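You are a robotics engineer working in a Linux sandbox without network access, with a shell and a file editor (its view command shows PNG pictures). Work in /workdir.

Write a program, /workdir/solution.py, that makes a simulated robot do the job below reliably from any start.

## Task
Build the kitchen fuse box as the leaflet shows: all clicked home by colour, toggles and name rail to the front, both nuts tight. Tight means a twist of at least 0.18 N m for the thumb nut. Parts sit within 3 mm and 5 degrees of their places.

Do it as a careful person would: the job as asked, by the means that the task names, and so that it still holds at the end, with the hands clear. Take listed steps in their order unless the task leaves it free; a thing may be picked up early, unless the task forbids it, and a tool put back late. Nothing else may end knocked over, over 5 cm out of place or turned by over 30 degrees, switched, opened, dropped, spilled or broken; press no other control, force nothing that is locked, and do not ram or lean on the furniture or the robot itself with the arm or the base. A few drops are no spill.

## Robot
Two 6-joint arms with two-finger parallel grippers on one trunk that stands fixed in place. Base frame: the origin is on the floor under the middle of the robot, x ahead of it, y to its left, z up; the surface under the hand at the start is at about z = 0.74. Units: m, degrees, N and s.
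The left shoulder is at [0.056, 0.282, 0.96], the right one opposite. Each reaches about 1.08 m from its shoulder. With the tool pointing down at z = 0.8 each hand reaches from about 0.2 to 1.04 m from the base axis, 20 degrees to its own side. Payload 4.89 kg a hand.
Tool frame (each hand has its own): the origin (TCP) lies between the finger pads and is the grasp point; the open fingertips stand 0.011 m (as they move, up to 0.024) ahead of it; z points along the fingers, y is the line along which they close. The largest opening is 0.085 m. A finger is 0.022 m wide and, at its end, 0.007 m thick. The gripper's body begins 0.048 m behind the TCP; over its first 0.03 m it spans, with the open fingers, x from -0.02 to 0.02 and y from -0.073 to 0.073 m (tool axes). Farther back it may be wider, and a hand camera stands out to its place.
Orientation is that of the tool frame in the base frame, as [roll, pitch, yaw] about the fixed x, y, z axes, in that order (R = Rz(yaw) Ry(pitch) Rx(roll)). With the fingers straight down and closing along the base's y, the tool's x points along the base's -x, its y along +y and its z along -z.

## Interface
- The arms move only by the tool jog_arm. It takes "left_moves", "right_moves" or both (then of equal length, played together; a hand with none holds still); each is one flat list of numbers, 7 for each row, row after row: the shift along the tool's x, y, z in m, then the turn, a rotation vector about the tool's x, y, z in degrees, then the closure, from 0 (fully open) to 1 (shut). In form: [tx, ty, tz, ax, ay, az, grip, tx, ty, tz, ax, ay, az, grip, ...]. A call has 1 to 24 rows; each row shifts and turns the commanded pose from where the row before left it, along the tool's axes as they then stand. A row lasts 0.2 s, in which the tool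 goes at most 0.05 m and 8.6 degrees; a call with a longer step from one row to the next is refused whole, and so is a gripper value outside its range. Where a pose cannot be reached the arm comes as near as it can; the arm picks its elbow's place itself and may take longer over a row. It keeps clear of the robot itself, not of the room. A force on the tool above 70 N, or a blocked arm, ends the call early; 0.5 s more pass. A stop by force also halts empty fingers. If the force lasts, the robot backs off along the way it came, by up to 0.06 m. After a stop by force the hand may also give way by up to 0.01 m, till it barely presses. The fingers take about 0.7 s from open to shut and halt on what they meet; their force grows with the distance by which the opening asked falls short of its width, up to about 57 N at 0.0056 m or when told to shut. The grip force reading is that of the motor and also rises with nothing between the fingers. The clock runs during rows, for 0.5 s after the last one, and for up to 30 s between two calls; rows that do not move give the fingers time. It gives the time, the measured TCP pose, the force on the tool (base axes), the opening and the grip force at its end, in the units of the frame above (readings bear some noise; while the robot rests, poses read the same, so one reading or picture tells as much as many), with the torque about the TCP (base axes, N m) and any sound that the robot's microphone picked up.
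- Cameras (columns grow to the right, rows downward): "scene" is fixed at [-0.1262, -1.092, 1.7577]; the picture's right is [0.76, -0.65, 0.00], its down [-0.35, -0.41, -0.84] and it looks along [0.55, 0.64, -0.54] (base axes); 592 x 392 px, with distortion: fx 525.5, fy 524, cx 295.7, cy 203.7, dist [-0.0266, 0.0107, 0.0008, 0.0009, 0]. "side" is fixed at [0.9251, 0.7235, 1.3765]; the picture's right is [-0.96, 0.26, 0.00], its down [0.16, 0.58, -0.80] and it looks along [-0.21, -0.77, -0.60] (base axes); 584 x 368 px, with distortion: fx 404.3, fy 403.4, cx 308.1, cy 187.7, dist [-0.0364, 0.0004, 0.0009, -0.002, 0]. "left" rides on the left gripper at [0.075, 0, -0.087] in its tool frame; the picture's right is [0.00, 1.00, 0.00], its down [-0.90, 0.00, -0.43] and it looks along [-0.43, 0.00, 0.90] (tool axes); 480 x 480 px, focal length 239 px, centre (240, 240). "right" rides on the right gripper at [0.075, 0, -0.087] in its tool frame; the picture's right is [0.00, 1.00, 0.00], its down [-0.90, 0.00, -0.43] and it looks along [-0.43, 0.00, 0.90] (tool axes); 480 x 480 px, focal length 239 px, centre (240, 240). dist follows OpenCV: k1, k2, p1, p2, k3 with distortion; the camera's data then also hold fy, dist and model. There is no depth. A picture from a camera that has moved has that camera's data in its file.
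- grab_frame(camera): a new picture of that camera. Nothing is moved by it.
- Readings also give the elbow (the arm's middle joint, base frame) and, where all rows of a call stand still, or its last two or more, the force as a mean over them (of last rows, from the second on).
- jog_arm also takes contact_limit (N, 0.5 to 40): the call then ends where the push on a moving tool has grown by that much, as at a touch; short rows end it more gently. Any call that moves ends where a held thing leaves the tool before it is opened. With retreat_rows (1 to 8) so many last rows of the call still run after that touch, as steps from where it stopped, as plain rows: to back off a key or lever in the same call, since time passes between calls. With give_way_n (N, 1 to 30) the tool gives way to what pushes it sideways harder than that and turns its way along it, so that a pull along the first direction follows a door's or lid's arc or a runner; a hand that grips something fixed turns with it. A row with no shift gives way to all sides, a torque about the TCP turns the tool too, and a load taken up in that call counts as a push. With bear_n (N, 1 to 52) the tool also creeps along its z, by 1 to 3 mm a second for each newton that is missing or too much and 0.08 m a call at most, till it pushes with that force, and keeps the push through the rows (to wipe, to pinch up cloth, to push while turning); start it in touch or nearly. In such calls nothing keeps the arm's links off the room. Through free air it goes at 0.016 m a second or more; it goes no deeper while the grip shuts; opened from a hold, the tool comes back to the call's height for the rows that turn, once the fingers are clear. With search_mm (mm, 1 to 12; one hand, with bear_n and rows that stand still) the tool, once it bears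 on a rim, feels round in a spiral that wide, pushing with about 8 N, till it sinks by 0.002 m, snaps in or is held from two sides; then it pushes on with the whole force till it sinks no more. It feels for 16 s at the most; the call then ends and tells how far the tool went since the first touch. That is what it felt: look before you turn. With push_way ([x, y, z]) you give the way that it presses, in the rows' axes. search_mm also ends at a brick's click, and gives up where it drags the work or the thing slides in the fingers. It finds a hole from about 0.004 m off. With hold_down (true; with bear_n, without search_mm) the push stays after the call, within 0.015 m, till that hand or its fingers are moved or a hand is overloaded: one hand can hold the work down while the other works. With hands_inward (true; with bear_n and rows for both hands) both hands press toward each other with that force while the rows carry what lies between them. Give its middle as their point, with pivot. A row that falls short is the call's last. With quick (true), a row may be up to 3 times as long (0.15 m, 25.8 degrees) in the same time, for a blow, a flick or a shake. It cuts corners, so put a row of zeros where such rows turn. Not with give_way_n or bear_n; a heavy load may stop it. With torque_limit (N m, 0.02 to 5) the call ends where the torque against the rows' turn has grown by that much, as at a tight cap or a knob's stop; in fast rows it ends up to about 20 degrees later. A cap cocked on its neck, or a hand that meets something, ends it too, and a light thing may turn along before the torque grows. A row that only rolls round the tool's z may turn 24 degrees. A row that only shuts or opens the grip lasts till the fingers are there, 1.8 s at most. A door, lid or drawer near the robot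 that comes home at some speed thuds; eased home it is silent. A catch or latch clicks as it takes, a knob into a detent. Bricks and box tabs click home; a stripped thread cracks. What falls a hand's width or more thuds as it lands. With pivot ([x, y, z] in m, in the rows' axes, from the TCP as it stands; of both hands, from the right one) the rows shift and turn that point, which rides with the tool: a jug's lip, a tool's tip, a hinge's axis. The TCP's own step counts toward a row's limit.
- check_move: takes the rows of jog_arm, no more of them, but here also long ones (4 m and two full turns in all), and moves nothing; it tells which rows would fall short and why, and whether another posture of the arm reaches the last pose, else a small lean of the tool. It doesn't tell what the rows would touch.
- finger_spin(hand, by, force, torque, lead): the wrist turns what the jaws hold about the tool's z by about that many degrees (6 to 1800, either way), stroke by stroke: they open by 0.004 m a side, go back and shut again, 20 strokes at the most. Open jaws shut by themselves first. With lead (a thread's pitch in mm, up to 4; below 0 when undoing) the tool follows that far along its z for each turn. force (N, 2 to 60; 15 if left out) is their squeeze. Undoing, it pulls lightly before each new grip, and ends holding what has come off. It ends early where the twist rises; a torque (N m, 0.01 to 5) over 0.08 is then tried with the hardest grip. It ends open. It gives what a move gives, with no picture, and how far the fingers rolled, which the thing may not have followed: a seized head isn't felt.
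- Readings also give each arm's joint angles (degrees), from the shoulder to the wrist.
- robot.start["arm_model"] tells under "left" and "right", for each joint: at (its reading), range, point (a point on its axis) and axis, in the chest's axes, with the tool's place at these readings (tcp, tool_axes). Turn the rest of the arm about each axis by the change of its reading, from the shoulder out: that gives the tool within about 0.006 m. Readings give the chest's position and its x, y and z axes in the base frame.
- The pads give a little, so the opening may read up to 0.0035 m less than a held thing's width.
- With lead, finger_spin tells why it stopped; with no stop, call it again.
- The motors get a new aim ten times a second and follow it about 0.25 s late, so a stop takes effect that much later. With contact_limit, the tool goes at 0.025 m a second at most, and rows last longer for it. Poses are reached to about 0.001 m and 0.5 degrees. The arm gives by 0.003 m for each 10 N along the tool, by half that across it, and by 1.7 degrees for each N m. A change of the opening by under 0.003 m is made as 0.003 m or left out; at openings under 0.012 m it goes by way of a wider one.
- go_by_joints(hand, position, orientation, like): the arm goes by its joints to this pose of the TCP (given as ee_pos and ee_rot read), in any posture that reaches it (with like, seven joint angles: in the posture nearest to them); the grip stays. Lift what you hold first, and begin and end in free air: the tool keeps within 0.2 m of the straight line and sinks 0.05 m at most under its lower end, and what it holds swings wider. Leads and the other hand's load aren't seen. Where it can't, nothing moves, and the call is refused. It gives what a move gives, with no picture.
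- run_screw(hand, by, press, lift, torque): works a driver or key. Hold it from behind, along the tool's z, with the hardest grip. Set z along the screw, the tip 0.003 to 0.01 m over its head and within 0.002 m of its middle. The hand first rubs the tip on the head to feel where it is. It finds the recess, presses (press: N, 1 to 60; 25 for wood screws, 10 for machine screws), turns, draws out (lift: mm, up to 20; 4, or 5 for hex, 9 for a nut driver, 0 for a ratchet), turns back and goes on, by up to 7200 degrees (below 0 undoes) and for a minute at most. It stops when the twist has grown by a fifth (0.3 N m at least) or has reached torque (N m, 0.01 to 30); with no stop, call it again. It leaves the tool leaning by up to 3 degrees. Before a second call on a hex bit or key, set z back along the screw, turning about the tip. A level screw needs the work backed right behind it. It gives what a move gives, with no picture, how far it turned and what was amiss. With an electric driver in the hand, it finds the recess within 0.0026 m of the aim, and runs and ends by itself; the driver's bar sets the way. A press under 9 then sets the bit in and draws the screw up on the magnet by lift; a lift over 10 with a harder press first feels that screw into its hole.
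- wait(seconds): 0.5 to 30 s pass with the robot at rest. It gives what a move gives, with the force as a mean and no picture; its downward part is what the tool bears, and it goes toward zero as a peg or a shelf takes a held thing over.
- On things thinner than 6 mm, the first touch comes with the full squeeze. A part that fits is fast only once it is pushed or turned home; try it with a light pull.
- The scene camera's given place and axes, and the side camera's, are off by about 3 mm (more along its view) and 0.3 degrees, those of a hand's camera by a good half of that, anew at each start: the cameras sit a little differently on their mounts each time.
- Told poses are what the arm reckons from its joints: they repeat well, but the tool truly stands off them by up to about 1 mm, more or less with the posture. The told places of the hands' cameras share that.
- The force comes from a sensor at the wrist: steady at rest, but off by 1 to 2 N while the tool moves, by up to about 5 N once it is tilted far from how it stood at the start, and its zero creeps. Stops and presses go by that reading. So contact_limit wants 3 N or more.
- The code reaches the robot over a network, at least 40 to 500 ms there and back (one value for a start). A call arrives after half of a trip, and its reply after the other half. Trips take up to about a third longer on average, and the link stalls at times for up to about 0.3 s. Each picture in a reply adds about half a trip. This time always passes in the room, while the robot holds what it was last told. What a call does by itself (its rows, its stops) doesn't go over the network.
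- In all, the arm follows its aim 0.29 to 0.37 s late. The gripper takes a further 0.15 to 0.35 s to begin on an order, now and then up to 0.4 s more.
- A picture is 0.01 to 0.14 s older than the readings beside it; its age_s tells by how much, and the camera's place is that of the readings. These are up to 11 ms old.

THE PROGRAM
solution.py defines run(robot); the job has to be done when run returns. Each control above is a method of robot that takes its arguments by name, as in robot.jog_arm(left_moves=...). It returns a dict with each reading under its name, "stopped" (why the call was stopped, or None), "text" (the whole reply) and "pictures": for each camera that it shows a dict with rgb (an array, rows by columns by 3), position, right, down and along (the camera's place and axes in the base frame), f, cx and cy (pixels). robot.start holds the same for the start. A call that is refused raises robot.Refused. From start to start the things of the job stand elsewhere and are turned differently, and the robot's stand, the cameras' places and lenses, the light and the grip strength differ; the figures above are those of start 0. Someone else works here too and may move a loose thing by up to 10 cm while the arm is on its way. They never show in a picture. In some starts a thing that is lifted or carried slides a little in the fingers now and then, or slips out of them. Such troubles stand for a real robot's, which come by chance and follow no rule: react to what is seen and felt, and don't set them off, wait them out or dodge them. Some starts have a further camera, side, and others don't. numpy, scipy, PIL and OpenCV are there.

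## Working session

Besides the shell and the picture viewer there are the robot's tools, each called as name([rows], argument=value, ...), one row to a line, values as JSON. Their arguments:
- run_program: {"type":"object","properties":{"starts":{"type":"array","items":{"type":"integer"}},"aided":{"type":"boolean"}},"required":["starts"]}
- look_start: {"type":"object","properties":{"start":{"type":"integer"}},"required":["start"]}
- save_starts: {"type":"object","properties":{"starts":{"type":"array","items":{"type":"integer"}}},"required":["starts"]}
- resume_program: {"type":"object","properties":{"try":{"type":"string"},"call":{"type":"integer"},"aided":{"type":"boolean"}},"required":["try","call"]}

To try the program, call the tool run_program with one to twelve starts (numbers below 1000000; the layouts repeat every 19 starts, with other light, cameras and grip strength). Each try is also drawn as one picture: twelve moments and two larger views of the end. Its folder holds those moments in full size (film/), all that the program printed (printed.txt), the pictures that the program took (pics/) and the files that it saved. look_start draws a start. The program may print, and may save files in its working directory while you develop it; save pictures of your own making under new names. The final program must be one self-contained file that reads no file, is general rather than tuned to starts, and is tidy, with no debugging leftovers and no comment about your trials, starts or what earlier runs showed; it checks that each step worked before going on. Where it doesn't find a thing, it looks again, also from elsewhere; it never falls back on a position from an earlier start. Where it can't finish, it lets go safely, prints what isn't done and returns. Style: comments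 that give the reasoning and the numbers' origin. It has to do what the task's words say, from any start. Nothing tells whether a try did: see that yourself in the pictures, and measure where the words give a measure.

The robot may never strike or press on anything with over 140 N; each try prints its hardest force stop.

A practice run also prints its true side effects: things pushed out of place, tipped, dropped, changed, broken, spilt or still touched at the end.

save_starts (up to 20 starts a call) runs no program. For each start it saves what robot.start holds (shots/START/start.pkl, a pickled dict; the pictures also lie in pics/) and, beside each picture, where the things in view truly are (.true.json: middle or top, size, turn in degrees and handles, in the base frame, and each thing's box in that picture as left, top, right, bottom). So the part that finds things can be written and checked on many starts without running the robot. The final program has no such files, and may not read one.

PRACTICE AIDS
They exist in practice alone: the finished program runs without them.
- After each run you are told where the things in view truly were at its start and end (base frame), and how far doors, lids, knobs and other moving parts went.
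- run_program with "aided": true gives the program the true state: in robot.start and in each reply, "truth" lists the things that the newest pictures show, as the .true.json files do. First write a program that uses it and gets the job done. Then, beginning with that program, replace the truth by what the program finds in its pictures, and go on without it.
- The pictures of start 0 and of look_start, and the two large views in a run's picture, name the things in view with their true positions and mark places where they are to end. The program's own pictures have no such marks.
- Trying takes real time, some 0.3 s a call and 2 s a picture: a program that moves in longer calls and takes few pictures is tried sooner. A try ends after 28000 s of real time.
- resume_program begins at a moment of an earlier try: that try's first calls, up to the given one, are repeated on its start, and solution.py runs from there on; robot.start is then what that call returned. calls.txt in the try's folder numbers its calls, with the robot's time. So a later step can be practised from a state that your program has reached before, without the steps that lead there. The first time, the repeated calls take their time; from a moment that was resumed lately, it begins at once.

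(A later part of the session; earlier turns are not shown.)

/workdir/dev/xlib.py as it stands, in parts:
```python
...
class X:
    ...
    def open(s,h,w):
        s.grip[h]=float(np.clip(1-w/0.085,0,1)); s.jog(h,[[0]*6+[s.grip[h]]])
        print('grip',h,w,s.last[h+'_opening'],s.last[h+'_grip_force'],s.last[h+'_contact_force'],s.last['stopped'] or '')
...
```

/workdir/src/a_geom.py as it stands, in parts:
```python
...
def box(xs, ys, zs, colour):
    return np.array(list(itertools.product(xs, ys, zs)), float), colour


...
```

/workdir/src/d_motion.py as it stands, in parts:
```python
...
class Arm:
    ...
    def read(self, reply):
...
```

run_program(starts=[19,20,23,24,25,26,27,28,30,33,35,36], aided=true)

```text
start 19: the program ran to its end; ended at 26 s after 17 calls; force stops 0; side effects: none; picture: runs/007_start19/film.png
truly, at the start (base frame, m): fuse box cover middle [0.845, 0.277, 0.787], turned -90.0 degrees; earth leakage switch middle [0.646, -0.197, 0.769], turned -78.0 degrees; hob breaker middle [0.835, -0.33, 0.787], turned -90.0 degrees; appliance breaker middle [0.705, -0.27, 0.787], turned -90.0 degrees; appliance breaker middle [0.835, -0.19, 0.787], turned -90.0 degrees; socket breaker middle [0.705, -0.375, 0.787], turned -90.0 degrees; socket breaker middle [0.835, -0.26, 0.787], turned -90.0 degrees; light breaker middle [0.705, -0.322, 0.787], turned -90.0 degrees; neutral bar middle [0.918, -0.034, 0.758], turned -159.0 degrees; earth bar middle [0.895, 0.025, 0.758], turned 158.0 degrees; comb busbar middle [0.676, 0.315, 0.774], turned -90.0 degrees; thumb nut middle [0.655, 0.19, 0.758], turned -90.0 degrees; thumb nut middle [0.716, 0.209, 0.758], turned 97.0 degrees; fuse box base middle [0.755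, 0.0, 0.8], turned -90.0 degrees; wiring board middle [0.785, 0.0, 0.756], turned -90.0 degrees
truly, at the end (base frame, m): fuse box cover middle [0.845, 0.277, 0.787], turned -90.0 degrees; earth leakage switch middle [0.646, -0.197, 0.769], turned -78.0 degrees; hob breaker middle [0.835, -0.33, 0.787], turned -90.0 degrees; appliance breaker middle [0.705, -0.27, 0.787], turned -90.0 degrees; appliance breaker middle [0.835, -0.19, 0.787], turned -90.0 degrees; socket breaker middle [0.705, -0.375, 0.787], turned -90.0 degrees; socket breaker middle [0.835, -0.26, 0.787], turned -90.0 degrees; light breaker middle [0.705, -0.322, 0.787], turned -90.0 degrees; neutral bar middle [0.918, -0.034, 0.758], turned -159.0 degrees; earth bar middle [0.895, 0.025, 0.758], turned 158.0 degrees; comb busbar middle [0.676, 0.315, 0.774], turned -90.0 degrees; thumb nut middle [0.655, 0.19, 0.758], turned -90.0 degrees; thumb nut middle [0.716, 0.209, 0.758], turned 97.0 degrees; fuse box base middle [0.755, 0.0, 0.8], turned -90.0 degrees; wiring board middle [0.785, 0.0, 0.756], turned -90.0 degrees; fuse box leaflet middle [1.099, 0.024, 0.873], turned -90.0 degrees

start 20: the program ran to its end; ended at 31 s after 18 calls; force stops 0; side effects: none; picture: runs/007_start20/film.png
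truly, at the start (base frame, m): fuse box cover middle [0.845, 0.327, 0.787], turned -90.0 degrees; earth leakage switch middle [0.685, -0.136, 0.769], turned -90.0 degrees; hob breaker middle [0.835, -0.28, 0.787], turned -90.0 degrees; appliance breaker middle [0.705, -0.22, 0.787], turned -90.0 degrees; appliance breaker middle [0.835, -0.14, 0.787], turned -90.0 degrees; socket breaker middle [0.705, -0.325, 0.787], turned -90.0 degrees; socket breaker middle [0.835, -0.21, 0.787], turned -90.0 degrees; light breaker middle [0.705, -0.272, 0.787], turned -90.0 degrees; neutral bar middle [0.899, -0.046, 0.758], turned -115.0 degrees; earth bar middle [0.948, 0.21, 0.758], turned 90.0 degrees; comb busbar middle [0.676, 0.365, 0.774], turned -90.0 degrees; thumb nut middle [0.655, 0.24, 0.758], turned -90.0 degrees; thumb nut middle [0.734, 0.249, 0.758], turned -112.0 degrees; fuse box base middle [0.755, 0.05, 0.8], turned -90.0 degrees; wiring board middle [0.785, 0.05, 0.756], turned -90.0 degrees
truly, at the end (base frame, m): fuse box cover middle [0.845, 0.327, 0.787], turned -90.0 degrees; earth leakage switch middle [0.685, -0.136, 0.769], turned -90.0 degrees; hob breaker middle [0.835, -0.28, 0.787], turned -90.0 degrees; appliance breaker middle [0.705, -0.22, 0.787], turned -90.0 degrees; appliance breaker middle [0.835, -0.14, 0.787], turned -90.0 degrees; socket breaker middle [0.705, -0.325, 0.787], turned -90.0 degrees; socket breaker middle [0.835, -0.21, 0.787], turned -90.0 degrees; light breaker middle [0.705, -0.272, 0.787], turned -90.0 degrees; neutral bar middle [0.899, -0.046, 0.758], turned -115.0 degrees; earth bar middle [0.948, 0.21, 0.758], turned 90.0 degrees; comb busbar middle [0.676, 0.365, 0.774], turned -90.0 degrees; thumb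 nut middle [0.655, 0.24, 0.758], turned -90.0 degrees; thumb nut middle [0.734, 0.249, 0.758], turned -112.0 degrees; fuse box base middle [0.755, 0.05, 0.8], turned -90.0 degrees; wiring board middle [0.785, 0.05, 0.756], turned -90.0 degrees; fuse box leaflet middle [1.096, 0.067, 0.873], turned -93.0 degrees

start 23: the program ran to its end; ended at 32 s after 17 calls; force stops 0; side effects: none; picture: runs/007_start23/film.png
truly, at the start (base frame, m): fuse box cover middle [0.895, 0.227, 0.787], turned -90.0 degrees; earth leakage switch middle [0.661, -0.361, 0.769], turned -177.0 degrees; hob breaker middle [0.885, -0.38, 0.787], turned -90.0 degrees; appliance breaker middle [0.755, -0.32, 0.787], turned -90.0 degrees; appliance breaker middle [0.885, -0.24, 0.787], turned -90.0 degrees; socket breaker middle [0.755, -0.425, 0.787], turned -90.0 degrees; socket breaker middle [0.885, -0.31, 0.787], turned -90.0 degrees; light breaker middle [0.755, -0.372, 0.787], turned -90.0 degrees; neutral bar middle [0.925, -0.084, 0.758], turned -106.0 degrees; earth bar middle [0.931, 0.031, 0.758], turned 63.0 degrees; comb busbar middle [0.726, 0.265, 0.774], turned -90.0 degrees; thumb nut middle [0.705, 0.14, 0.758], turned -90.0 degrees; thumb nut middle [0.765, 0.14, 0.758], turned -90.0 degrees; fuse box base middle [0.805, -0.05, 0.8], turned -90.0 degrees; wiring board middle [0.835, -0.05, 0.756], turned -90.0 degrees
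truly, at the end (base frame, m): fuse box cover middle [0.895, 0.227, 0.787], turned -90.0 degrees; earth leakage switch middle [0.661, -0.361, 0.769], turned -177.0 degrees; hob breaker middle [0.885, -0.38, 0.787], turned -90.0 degrees; appliance breaker middle [0.755, -0.32, 0.787], turned -90.0 degrees; appliance breaker middle [0.885, -0.24, 0.787], turned -90.0 degrees; socket breaker middle [0.755, -0.425, 0.787], turned -90.0 degrees; socket breaker middle [0.885, -0.31, 0.787], turned -90.0 degrees; light breaker middle [0.755, -0.372, 0.787], turned -90.0 degrees; neutral bar middle [0.925, -0.084, 0.758], turned -106.0 degrees; earth bar middle [0.931, 0.031, 0.758], turned 63.0 degrees; comb busbar middle [0.726, 0.265, 0.774], turned -90.0 degrees; thumb nut middle [0.705, 0.14, 0.758], turned -90.0 degrees; thumb nut middle [0.765, 0.14, 0.758], turned -90.0 degrees; fuse box base middle [0.805, -0.05, 0.8], turned -90.0 degrees; wiring board middle [0.835, -0.05, 0.756], turned -90.0 degrees; fuse box leaflet middle [1.142, -0.028, 0.873], turned -89.0 degrees

start 24: the program ran to its end; ended at 34 s after 18 calls; force stops 0; side effects: none; picture: runs/007_start24/film.png
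truly, at the start (base frame, m): fuse box cover middle [0.795, 0.377, 0.787], turned -90.0 degrees; earth leakage switch middle [0.844, 0.134, 0.769], turned -134.0 degrees; hob breaker middle [0.785, -0.23, 0.787], turned -90.0 degrees; appliance breaker middle [0.655, -0.17, 0.787], turned -90.0 degrees; appliance breaker middle [0.785, -0.09, 0.787], turned -90.0 degrees; socket breaker middle [0.655, -0.275, 0.787], turned -90.0 degrees; socket breaker middle [0.785, -0.16, 0.787], turned -90.0 degrees; light breaker middle [0.655, -0.222, 0.787], turned -90.0 degrees; neutral bar middle [0.868, 0.033, 0.758], turned 83.0 degrees; earth bar middle [0.903, 0.262, 0.758], turned 100.0 degrees; comb busbar middle [0.626, 0.415, 0.774], turned -90.0 degrees; thumb nut middle [0.605, 0.29, 0.758], turned -90.0 degrees; thumb nut middle [0.665, 0.29, 0.758], turned -90.0 degrees; fuse box base middle [0.705, 0.1, 0.8], turned -90.0 degrees; wiring board middle [0.735, 0.1, 0.756], turned -90.0 degrees
truly, at the end (base frame, m): fuse box cover middle [0.795, 0.377, 0.787], turned -90.0 degrees; earth leakage switch middle [0.844, 0.134, 0.769], turned -134.0 degrees; hob breaker middle [0.785, -0.23, 0.787], turned -90.0 degrees; appliance breaker middle [0.655, -0.17, 0.787], turned -90.0 degrees; appliance breaker middle [0.785, -0.09, 0.787], turned -90.0 degrees; socket breaker middle [0.655, -0.275, 0.787], turned -90.0 degrees; socket breaker middle [0.785, -0.16, 0.787], turned -90.0 degrees; light breaker middle [0.655, -0.222, 0.787], turned -90.0 degrees; neutral bar middle [0.868, 0.033, 0.758], turned 83.0 degrees; earth bar middle [0.903, 0.262, 0.758], turned 100.0 degrees; comb busbar middle [0.626, 0.415, 0.774], turned -90.0 degrees; thumb nut middle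 [0.605, 0.29, 0.758], turned -90.0 degrees; thumb nut middle [0.665, 0.29, 0.758], turned -90.0 degrees; fuse box base middle [0.705, 0.1, 0.8], turned -90.0 degrees; wiring board middle [0.735, 0.1, 0.756], turned -90.0 degrees; fuse box leaflet middle [1.052, 0.117, 0.873], turned -90.0 degrees

start 25: the program ran to its end; ended at 23 s after 17 calls; force stops 0; side effects: none; picture: runs/007_start25/film.png
truly, at the start (base frame, m): fuse box cover middle [0.745, 0.227, 0.787], turned -90.0 degrees; earth leakage switch middle [0.521, -0.296, 0.769], turned 168.0 degrees; hob breaker middle [0.735, -0.38, 0.787], turned -90.0 degrees; appliance breaker middle [0.605, -0.32, 0.787], turned -90.0 degrees; appliance breaker middle [0.735, -0.24, 0.787], turned -90.0 degrees; socket breaker middle [0.605, -0.425, 0.787], turned -90.0 degrees; socket breaker middle [0.735, -0.31, 0.787], turned -90.0 degrees; light breaker middle [0.605, -0.372, 0.787], turned -90.0 degrees; neutral bar middle [0.786, -0.121, 0.758], turned 94.0 degrees; earth bar middle [0.51, -0.048, 0.757], turned 53.0 degrees; comb busbar middle [0.576, 0.265, 0.774], turned -90.0 degrees; thumb nut middle [0.555, 0.14, 0.758], turned -90.0 degrees; thumb nut middle [0.607, 0.133, 0.758], turned -143.0 degrees; fuse box base middle [0.655, -0.05, 0.8], turned -90.0 degrees; wiring board middle [0.685, -0.05, 0.756], turned -90.0 degrees
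truly, at the end (base frame, m): fuse box cover middle [0.745, 0.227, 0.787], turned -90.0 degrees; earth leakage switch middle [0.521, -0.296, 0.769], turned 168.0 degrees; hob breaker middle [0.735, -0.38, 0.787], turned -90.0 degrees; appliance breaker middle [0.605, -0.32, 0.787], turned -90.0 degrees; appliance breaker middle [0.735, -0.24, 0.787], turned -90.0 degrees; socket breaker middle [0.605, -0.425, 0.787], turned -90.0 degrees; socket breaker middle [0.735, -0.31, 0.787], turned -90.0 degrees; light breaker middle [0.605, -0.372, 0.787], turned -90.0 degrees; neutral bar middle [0.786, -0.121, 0.758], turned 94.0 degrees; earth bar middle [0.51, -0.048, 0.757], turned 53.0 degrees; comb busbar middle [0.576, 0.265, 0.774], turned -90.0 degrees; thumb nut middle [0.555, 0.14, 0.758], turned -90.0 degrees; thumb nut middle [0.607, 0.133, 0.758], turned -143.0 degrees; fuse box base middle [0.655, -0.05, 0.8], turned -90.0 degrees; wiring board middle [0.685, -0.05, 0.756], turned -90.0 degrees; fuse box leaflet middle [0.979, -0.038, 0.873], turned -87.0 degrees

start 26: the program ran to its end; ended at 31 s after 19 calls; force stops 0; side effects: none; picture: runs/007_start26/film.png
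truly, at the start (base frame, m): fuse box cover middle [0.895, 0.377, 0.787], turned -90.0 degrees; earth leakage switch middle [0.78, -0.095, 0.769], turned -161.0 degrees; hob breaker middle [0.885, -0.23, 0.787], turned -90.0 degrees; appliance breaker middle [0.755, -0.17, 0.787], turned -90.0 degrees; appliance breaker middle [0.885, -0.09, 0.787], turned -90.0 degrees; socket breaker middle [0.755, -0.275, 0.787], turned -90.0 degrees; socket breaker middle [0.885, -0.16, 0.787], turned -90.0 degrees; light breaker middle [0.755, -0.222, 0.787], turned -90.0 degrees; neutral bar middle [0.974, 0.02, 0.758], turned 161.0 degrees; earth bar middle [0.959, 0.217, 0.758], turned 169.0 degrees; comb busbar middle [0.726, 0.415, 0.774], turned -90.0 degrees; thumb nut middle [0.705, 0.29, 0.758], turned -90.0 degrees; thumb nut middle [0.765, 0.29, 0.758], turned -90.0 degrees
truly, at the end (base frame, m): fuse box cover middle [0.895, 0.377, 0.787], turned -90.0 degrees; earth leakage switch middle [0.78, -0.095, 0.769], turned -161.0 degrees; hob breaker middle [0.885, -0.23, 0.787], turned -90.0 degrees; appliance breaker middle [0.755, -0.17, 0.787], turned -90.0 degrees; appliance breaker middle [0.885, -0.09, 0.787], turned -90.0 degrees; socket breaker middle [0.755, -0.275, 0.787], turned -90.0 degrees; socket breaker middle [0.885, -0.16, 0.787], turned -90.0 degrees; light breaker middle [0.755, -0.222, 0.787], turned -90.0 degrees; neutral bar middle [0.974, 0.02, 0.758], turned 161.0 degrees; earth bar middle [0.959, 0.217, 0.758], turned 169.0 degrees; comb busbar middle [0.726, 0.415, 0.774], turned -90.0 degrees; thumb nut middle [0.705, 0.29, 0.758], turned -90.0 degrees; thumb nut middle [0.765, 0.29, 0.758], turned -90.0 degrees; fuse box base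 middle [0.805, 0.1, 0.8], turned -90.0 degrees; wiring board middle [0.835, 0.1, 0.756], turned -90.0 degrees; fuse box leaflet middle [1.125, 0.1, 0.873], turned -90.0 degrees

start 27: the program ran to its end; ended at 22 s after 17 calls; force stops 0; side effects: none; picture: runs/007_start27/film.png
truly, at the start (base frame, m): fuse box cover middle [0.795, 0.327, 0.787], turned -90.0 degrees; earth leakage switch middle [0.596, -0.113, 0.769], turned 109.0 degrees; hob breaker middle [0.785, -0.28, 0.787], turned -90.0 degrees; appliance breaker middle [0.655, -0.22, 0.787], turned -90.0 degrees; appliance breaker middle [0.785, -0.14, 0.787], turned -90.0 degrees; socket breaker middle [0.655, -0.325, 0.787], turned -90.0 degrees; socket breaker middle [0.785, -0.21, 0.787], turned -90.0 degrees; light breaker middle [0.655, -0.272, 0.787], turned -90.0 degrees; neutral bar middle [0.871, -0.111, 0.758], turned 48.0 degrees; earth bar middle [0.824, 0.074, 0.758], turned 83.0 degrees; comb busbar middle [0.626, 0.365, 0.774], turned -90.0 degrees; thumb nut middle [0.605, 0.24, 0.758], turned -90.0 degrees; thumb nut middle [0.665, 0.24, 0.758], turned -90.0 degrees; fuse box base middle [0.705, 0.05, 0.8], turned -90.0 degrees; wiring board middle [0.735, 0.05, 0.756], turned -90.0 degrees
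truly, at the end (base frame, m): fuse box cover middle [0.795, 0.327, 0.787], turned -90.0 degrees; earth leakage switch middle [0.596, -0.113, 0.769], turned 109.0 degrees; hob breaker middle [0.785, -0.28, 0.787], turned -90.0 degrees; appliance breaker middle [0.655, -0.22, 0.787], turned -90.0 degrees; appliance breaker middle [0.785, -0.14, 0.787], turned -90.0 degrees; socket breaker middle [0.655, -0.325, 0.787], turned -90.0 degrees; socket breaker middle [0.785, -0.21, 0.787], turned -90.0 degrees; light breaker middle [0.655, -0.272, 0.787], turned -90.0 degrees; neutral bar middle [0.871, -0.111, 0.758], turned 48.0 degrees; earth bar middle [0.824, 0.074, 0.758], turned 83.0 degrees; comb busbar middle [0.626, 0.365, 0.774], turned -90.0 degrees; thumb nut middle [0.605, 0.24, 0.758], turned -90.0 degrees; thumb nut middle [0.665, 0.24, 0.758], turned -90.0 degrees; fuse box base middle [0.705, 0.05, 0.8], turned -90.0 degrees; wiring board middle [0.735, 0.05, 0.756], turned -90.0 degrees; fuse box leaflet middle [1.074, 0.055, 0.873], turned -87.0 degrees

start 28: the program ran to its end; ended at 24 s after 17 calls; force stops 0; side effects: none; picture: runs/007_start28/film.png
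truly, at the start (base frame, m): fuse box cover middle [0.945, 0.177, 0.787], turned -90.0 degrees; earth leakage switch middle [0.747, -0.269, 0.769], turned 84.0 degrees; hob breaker middle [0.935, -0.43, 0.787], turned -90.0 degrees; appliance breaker middle [0.805, -0.37, 0.787], turned -90.0 degrees; appliance breaker middle [0.935, -0.29, 0.787], turned -90.0 degrees; socket breaker middle [0.805, -0.475, 0.787], turned -90.0 degrees; socket breaker middle [0.935, -0.36, 0.787], turned -90.0 degrees; light breaker middle [0.805, -0.422, 0.787], turned -90.0 degrees; neutral bar middle [0.989, -0.259, 0.758], turned -2.0 degrees; earth bar middle [1.044, -0.067, 0.758], turned 118.0 degrees; comb busbar middle [0.776, 0.215, 0.774], turned -90.0 degrees; thumb nut middle [0.755, 0.09, 0.758], turned -90.0 degrees; thumb nut middle [0.815, 0.09, 0.758], turned -90.0 degrees; fuse box base middle [0.855, -0.1, 0.8], turned -90.0 degrees; wiring board middle [0.885, -0.1, 0.756], turned -90.0 degrees
truly, at the end (base frame, m): fuse box cover middle [0.945, 0.177, 0.787], turned -90.0 degrees; earth leakage switch middle [0.747, -0.269, 0.769], turned 84.0 degrees; hob breaker middle [0.935, -0.43, 0.787], turned -90.0 degrees; appliance breaker middle [0.805, -0.37, 0.787], turned -90.0 degrees; appliance breaker middle [0.935, -0.29, 0.787], turned -90.0 degrees; socket breaker middle [0.805, -0.475, 0.787], turned -90.0 degrees; socket breaker middle [0.935, -0.36, 0.787], turned -90.0 degrees; light breaker middle [0.805, -0.422, 0.787], turned -90.0 degrees; neutral bar middle [0.989, -0.259, 0.758], turned -2.0 degrees; earth bar middle [1.044, -0.067, 0.758], turned 118.0 degrees; comb busbar middle [0.776, 0.215, 0.774], turned -90.0 degrees; thumb nut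 middle [0.755, 0.09, 0.758], turned -90.0 degrees; thumb nut middle [0.815, 0.09, 0.758], turned -90.0 degrees; fuse box base middle [0.855, -0.1, 0.8], turned -90.0 degrees; wiring board middle [0.885, -0.1, 0.756], turned -90.0 degrees; fuse box leaflet middle [1.187, -0.094, 0.873], turned -92.0 degrees

start 30: the program ran to its end; ended at 21 s after 17 calls; force stops 0; side effects: none; picture: runs/007_start30/film.png
truly, at the start (base frame, m): fuse box cover middle [0.745, 0.327, 0.787], turned -90.0 degrees; earth leakage switch middle [0.506, -0.033, 0.767], turned 180.0 degrees; hob breaker middle [0.735, -0.28, 0.787], turned -90.0 degrees; appliance breaker middle [0.605, -0.22, 0.787], turned -90.0 degrees; appliance breaker middle [0.735, -0.14, 0.787], turned -90.0 degrees; socket breaker middle [0.605, -0.325, 0.787], turned -90.0 degrees; socket breaker middle [0.735, -0.21, 0.787], turned -90.0 degrees; light breaker middle [0.605, -0.272, 0.787], turned -90.0 degrees; neutral bar middle [0.824, 0.032, 0.758], turned 177.0 degrees; earth bar middle [0.835, 0.088, 0.758], turned 48.0 degrees; comb busbar middle [0.576, 0.365, 0.774], turned -90.0 degrees; thumb nut middle [0.555, 0.24, 0.758], turned -90.0 degrees; thumb nut middle [0.615, 0.24, 0.758], turned -90.0 degrees; fuse box base middle [0.655, 0.05, 0.8], turned -90.0 degrees; wiring board middle [0.685, 0.05, 0.756], turned -90.0 degrees
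truly, at the end (base frame, m): fuse box cover middle [0.745, 0.327, 0.787], turned -90.0 degrees; earth leakage switch middle [0.506, -0.033, 0.767], turned 180.0 degrees; hob breaker middle [0.735, -0.28, 0.787], turned -90.0 degrees; appliance breaker middle [0.605, -0.22, 0.787], turned -90.0 degrees; appliance breaker middle [0.735, -0.14, 0.787], turned -90.0 degrees; socket breaker middle [0.605, -0.325, 0.787], turned -90.0 degrees; socket breaker middle [0.735, -0.21, 0.787], turned -90.0 degrees; light breaker middle [0.605, -0.272, 0.787], turned -90.0 degrees; neutral bar middle [0.824, 0.032, 0.758], turned 177.0 degrees; earth bar middle [0.835, 0.088, 0.758], turned 48.0 degrees; comb busbar middle [0.576, 0.365, 0.774], turned -90.0 degrees; thumb nut middle [0.555, 0.24, 0.758], turned -90.0 degrees; thumb nut middle [0.615, 0.24, 0.758], turned -90.0 degrees; fuse box base middle [0.655, 0.05, 0.8], turned -90.0 degrees; wiring board middle [0.685, 0.05, 0.756], turned -90.0 degrees; fuse box leaflet middle [0.975, 0.05, 0.873], turned -90.0 degrees

start 33: the program ran to its end; ended at 23 s after 17 calls; force stops 0; side effects: none; picture: runs/007_start33/film.png
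truly, at the start (base frame, m): fuse box cover middle [0.795, 0.327, 0.787], turned -90.0 degrees; earth leakage switch middle [0.879, -0.266, 0.769], turned -83.0 degrees; hob breaker middle [0.785, -0.28, 0.787], turned -90.0 degrees; appliance breaker middle [0.655, -0.22, 0.787], turned -90.0 degrees; appliance breaker middle [0.785, -0.14, 0.787], turned -90.0 degrees; socket breaker middle [0.655, -0.325, 0.787], turned -90.0 degrees; socket breaker middle [0.785, -0.21, 0.787], turned -90.0 degrees; light breaker middle [0.655, -0.272, 0.787], turned -90.0 degrees; neutral bar middle [0.867, -0.146, 0.758], turned 119.0 degrees; earth bar middle [0.838, 0.104, 0.758], turned -111.0 degrees; comb busbar middle [0.626, 0.365, 0.774], turned -90.0 degrees; thumb nut middle [0.605, 0.24, 0.758], turned -90.0 degrees; thumb nut middle [0.665, 0.24, 0.758], turned -90.0 degrees; fuse box base middle [0.705, 0.05, 0.8], turned -90.0 degrees; wiring board middle [0.735, 0.05, 0.756], turned -90.0 degrees
truly, at the end (base frame, m): fuse box cover middle [0.795, 0.327, 0.787], turned -90.0 degrees; earth leakage switch middle [0.879, -0.266, 0.769], turned -83.0 degrees; hob breaker middle [0.785, -0.28, 0.787], turned -90.0 degrees; appliance breaker middle [0.655, -0.22, 0.787], turned -90.0 degrees; appliance breaker middle [0.785, -0.14, 0.787], turned -90.0 degrees; socket breaker middle [0.655, -0.325, 0.787], turned -90.0 degrees; socket breaker middle [0.785, -0.21, 0.787], turned -90.0 degrees; light breaker middle [0.655, -0.272, 0.787], turned -90.0 degrees; neutral bar middle [0.867, -0.146, 0.758], turned 119.0 degrees; earth bar middle [0.838, 0.104, 0.758], turned -111.0 degrees; comb busbar middle [0.626, 0.365, 0.774], turned -90.0 degrees; thumb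 nut middle [0.605, 0.24, 0.758], turned -90.0 degrees; thumb nut middle [0.665, 0.24, 0.758], turned -90.0 degrees; fuse box base middle [0.705, 0.05, 0.8], turned -90.0 degrees; wiring board middle [0.735, 0.05, 0.756], turned -90.0 degrees

start 35: the program ran to its end; ended at 29 s after 17 calls; force stops 0; side effects: none; picture: runs/007_start35/film.png
truly, at the start (base frame, m): fuse box cover middle [0.745, 0.227, 0.787], turned -90.0 degrees; earth leakage switch middle [0.513, 0.019, 0.769], turned -175.0 degrees; hob breaker middle [0.735, -0.38, 0.787], turned -90.0 degrees; appliance breaker middle [0.605, -0.32, 0.787], turned -90.0 degrees; appliance breaker middle [0.735, -0.24, 0.787], turned -90.0 degrees; socket breaker middle [0.605, -0.425, 0.787], turned -90.0 degrees; socket breaker middle [0.735, -0.31, 0.787], turned -90.0 degrees; light breaker middle [0.605, -0.372, 0.787], turned -90.0 degrees; neutral bar middle [0.785, -0.143, 0.758], turned -82.0 degrees; earth bar middle [0.816, -0.008, 0.758], turned -141.0 degrees; comb busbar middle [0.576, 0.265, 0.774], turned -90.0 degrees; thumb nut middle [0.555, 0.14, 0.758], turned -90.0 degrees; thumb nut middle [0.615, 0.14, 0.758], turned -90.0 degrees; fuse box base middle [0.655, -0.05, 0.8], turned -90.0 degrees; wiring board middle [0.685, -0.05, 0.756], turned -90.0 degrees; hinged side panel middle [0.85, -0.78, 0.927], turned 87.0 degrees
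truly, at the end (base frame, m): fuse box cover middle [0.745, 0.227, 0.787], turned -90.0 degrees; earth leakage switch middle [0.513, 0.019, 0.769], turned -175.0 degrees; hob breaker middle [0.735, -0.38, 0.787], turned -90.0 degrees; appliance breaker middle [0.605, -0.32, 0.787], turned -90.0 degrees; appliance breaker middle [0.735, -0.24, 0.787], turned -90.0 degrees; socket breaker middle [0.605, -0.425, 0.787], turned -90.0 degrees; socket breaker middle [0.735, -0.31, 0.787], turned -90.0 degrees; light breaker middle [0.605, -0.372, 0.787], turned -90.0 degrees; neutral bar middle [0.785, -0.143, 0.758], turned -82.0 degrees; earth bar middle [0.816, -0.008, 0.758], turned -141.0 degrees; comb busbar middle [0.576, 0.265, 0.774], turned -90.0 degrees; thumb nut middle [0.555, 0.14, 0.758], turned -90.0 degrees; thumb nut middle [0.615, 0.14, 0.758], turned -90.0 degrees; fuse box base middle [0.655, -0.05, 0.8], turned -90.0 degrees; wiring board middle [0.685, -0.05, 0.756], turned -90.0 degrees

start 36: the program ran to its end; ended at 31 s after 18 calls; force stops 0; side effects: none; picture: runs/007_start36/film.png
truly, at the start (base frame, m): fuse box cover middle [0.845, 0.277, 0.787], turned -90.0 degrees; earth leakage switch middle [0.664, -0.177, 0.769], turned 130.0 degrees; hob breaker middle [0.835, -0.33, 0.787], turned -90.0 degrees; appliance breaker middle [0.705, -0.27, 0.787], turned -90.0 degrees; appliance breaker middle [0.835, -0.19, 0.787], turned -90.0 degrees; socket breaker middle [0.705, -0.375, 0.787], turned -90.0 degrees; socket breaker middle [0.835, -0.26, 0.787], turned -90.0 degrees; light breaker middle [0.705, -0.322, 0.787], turned -90.0 degrees; neutral bar middle [0.921, -0.123, 0.758], turned 65.0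 degrees; earth bar middle [0.952, 0.13, 0.758], turned -90.0 degrees; comb busbar middle [0.676, 0.315, 0.774], turned -90.0 degrees; thumb nut middle [0.655, 0.19, 0.758], turned -90.0 degrees; thumb nut middle [0.715, 0.19, 0.758], turned -90.0 degrees; fuse box base middle [0.755, 0.0, 0.8], turned -90.0 degrees; wiring board middle [0.785, 0.0, 0.756], turned -90.0 degrees
truly, at the end (base frame, m): fuse box cover middle [0.845, 0.277, 0.787], turned -90.0 degrees; earth leakage switch middle [0.664, -0.177, 0.769], turned 130.0 degrees; hob breaker middle [0.835, -0.33, 0.787], turned -90.0 degrees; appliance breaker middle [0.705, -0.27, 0.787], turned -90.0 degrees; appliance breaker middle [0.835, -0.19, 0.787], turned -90.0 degrees; socket breaker middle [0.705, -0.375, 0.787], turned -90.0 degrees; socket breaker middle [0.835, -0.26, 0.787], turned -90.0 degrees; light breaker middle [0.705, -0.322, 0.787], turned -90.0 degrees; neutral bar middle [0.921, -0.123, 0.758], turned 65.0 degrees; earth bar middle [0.952, 0.13, 0.758], turned -90.0 degrees; comb busbar middle [0.676, 0.315, 0.774], turned -90.0 degrees; thumb nut middle [0.655, 0.19, 0.758], turned -90.0 degrees; thumb nut middle [0.715, 0.19, 0.758], turned -90.0 degrees; fuse box base middle [0.755, 0.0, 0.8], turned -90.0 degrees; wiring board middle [0.785, 0.0, 0.756], turned -90.0 degrees
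```

```bash
ls /workdir/runs /workdir/runs/007_start19
```

```text
/workdir/runs:
002_start0
003_start0
004_start2
005_start2
005_start3
007_start19
007_start20
007_start23
007_start24
007_start25
007_start26
007_start27
007_start28
007_start30
007_start33
007_start35
007_start36

/workdir/runs/007_start19:
calls.txt
film
film.png
pics
printed.txt
solution.py
```

```bash
cd /workdir
ls runs/007_start19/pics; cat runs/007_start19/pics/$(ls runs/007_start19/pics | grep json | tail -1) | head -c 900; echo; cat runs/007_start19/calls.txt | cut -c1-150 | head -8
```

```text
000_left.json
000_left.png
000_right.json
000_right.png
000_scene.json
000_scene.png
000_side.json
000_side.png
004_right.json
004_right.png
006_right.json
006_right.png
009_right.json
009_right.png
011_right.json
011_right.png
014_right.json
014_right.png
016_right.json
016_right.png
019_right.json
019_right.png
021_right.json
021_right.png
{"position": [0.7442, 0.1876, 1.0437], "right": [0.868, -0.4861, -0.101], "down": [-0.4486, -0.8551, 0.2603], "along": [-0.2129, -0.1806, -0.9603], "f": 239.1, "cx": 240.0, "cy": 240.0, "age_s": 0.046}
1 2.8 s jog_arm
2 5.5 s jog_arm
3 5.9 s grab_frame
4 8.8 s jog_arm
5 9.1 s grab_frame
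6 11.3 s jog_arm
7 11.8 s grab_frame
8 14.2 s jog_arm
```

```bash
cd /workdir; cat > dev/data.py <<'E'
import glob,json,pickle,cv2,numpy as np,os,re
from mock import truth_of
BOX={int(k):v for k,v in json.load(open('/workdir/dev/box.json')).items()}
def shot(f):
    f=os.path.splitext(f)[0]; d=json.load(open(f+'.json')); d={k:(np.array(v) if isinstance(v,list) else v) for k,v in d.items()}
    d['rgb']=cv2.imread(f+'.png')[...,::-1].copy(); d['side']='left' if f.endswith('left') else 'right'; d['file']=f; return d
def shots(run): return [shot(f) for f in sorted(glob.glob(f'/workdir/runs/{run}/pics/*.png')) if re.search('left|right',os.path.basename(f))]
SURVEYS=sorted(int(d.split('start')[1]) for d in glob.glob('/workdir/runs/007_*'))
def sheet(ims,cols,scale=1,name='/workdir/tmp/v.png'):
    ims=[cv2.resize(np.ascontiguousarray(i),None,fx=scale,fy=scale,interpolation=cv2.INTER_AREA if scale<1 else cv2.INTER_CUBIC) for i in ims]
    h=max(i.shape[0] for i in ims); w=max(i.shape[1] for i in ims); out=np.zeros((h*-(-len(ims)//cols),w*cols,3),np.uint8)
    for k,i in enumerate(ims): out[k//cols*h:k//cols*h+i.shape[0],k%cols*w:k%cols*w+i.shape[1]]=i
    cv2.imwrite(name,out[...,::-1])
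def load(pattern='[a-z]_*.py'):
    g={}
    for f in sorted(glob.glob('/workdir/src/'+pattern)): exec(compile(open(f).read(),f,'exec'),g)
    return g
E
cd dev; python3 - <<'E'
from data import *
sheet([shots(f'007_start{s}')[k]['rgb'][:330] for s,k in zip(SURVEYS,[2,3,4,5,6,7,8,9,2,3,4,6])],4,0.75)
E
```

```text
(no output)
```

View /workdir/tmp/v.png

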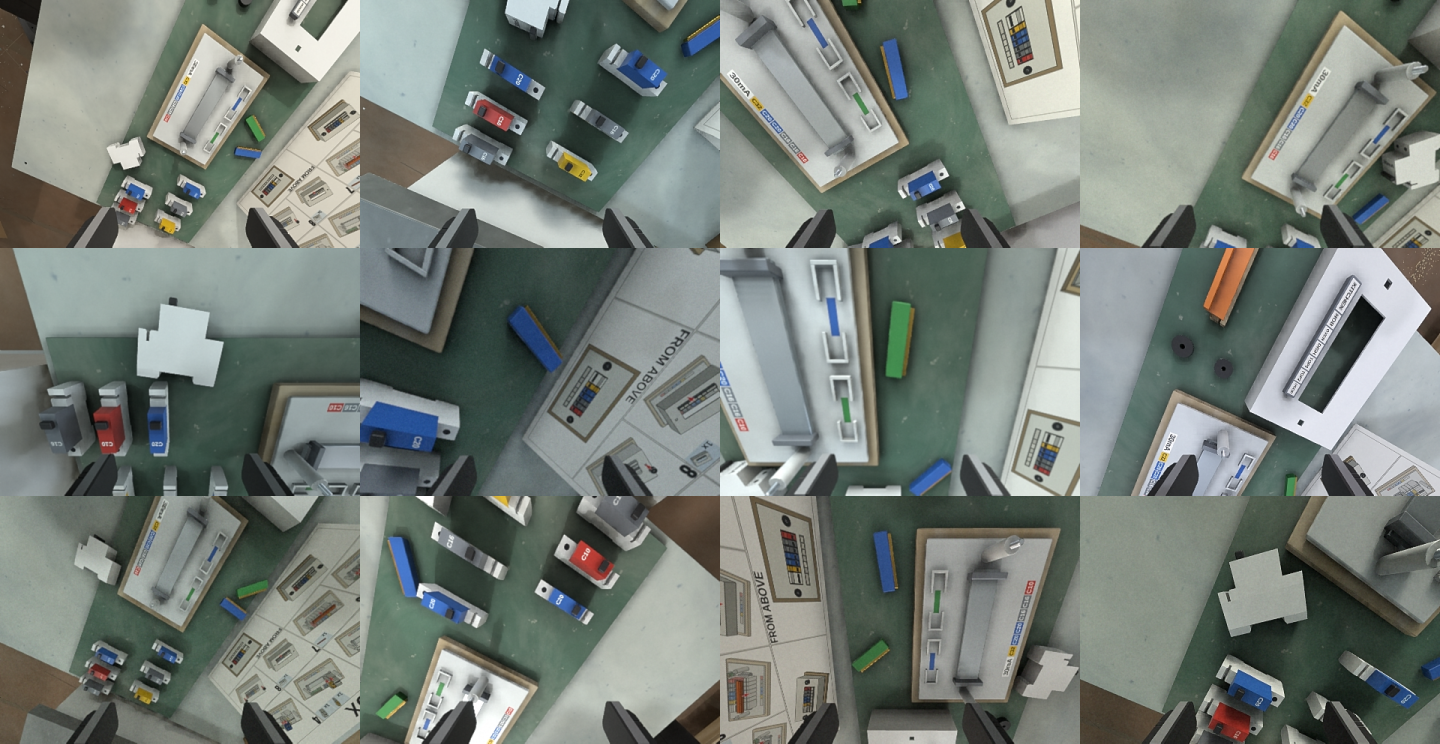

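```bash
cd /workdir/dev; python3 - <<'E'
from data import *
g=load('[a-c]_*.py'); globals().update(g)
ims=[]
for s,k in((19,2),(24,5),(27,5),(36,6)):
    p=shots(f'007_start{s}')[k]; im=(255*(p['rgb']/255.)**0.6).astype(np.uint8)
    for x0 in (70,):
        c=cv2.resize(im[260:390,x0:x0+105],None,fx=3.4,fy=3.4,interpolation=cv2.INTER_CUBIC)
        ims.append(c)
sheet(ims,4)
E
```

```text
(no output)
```

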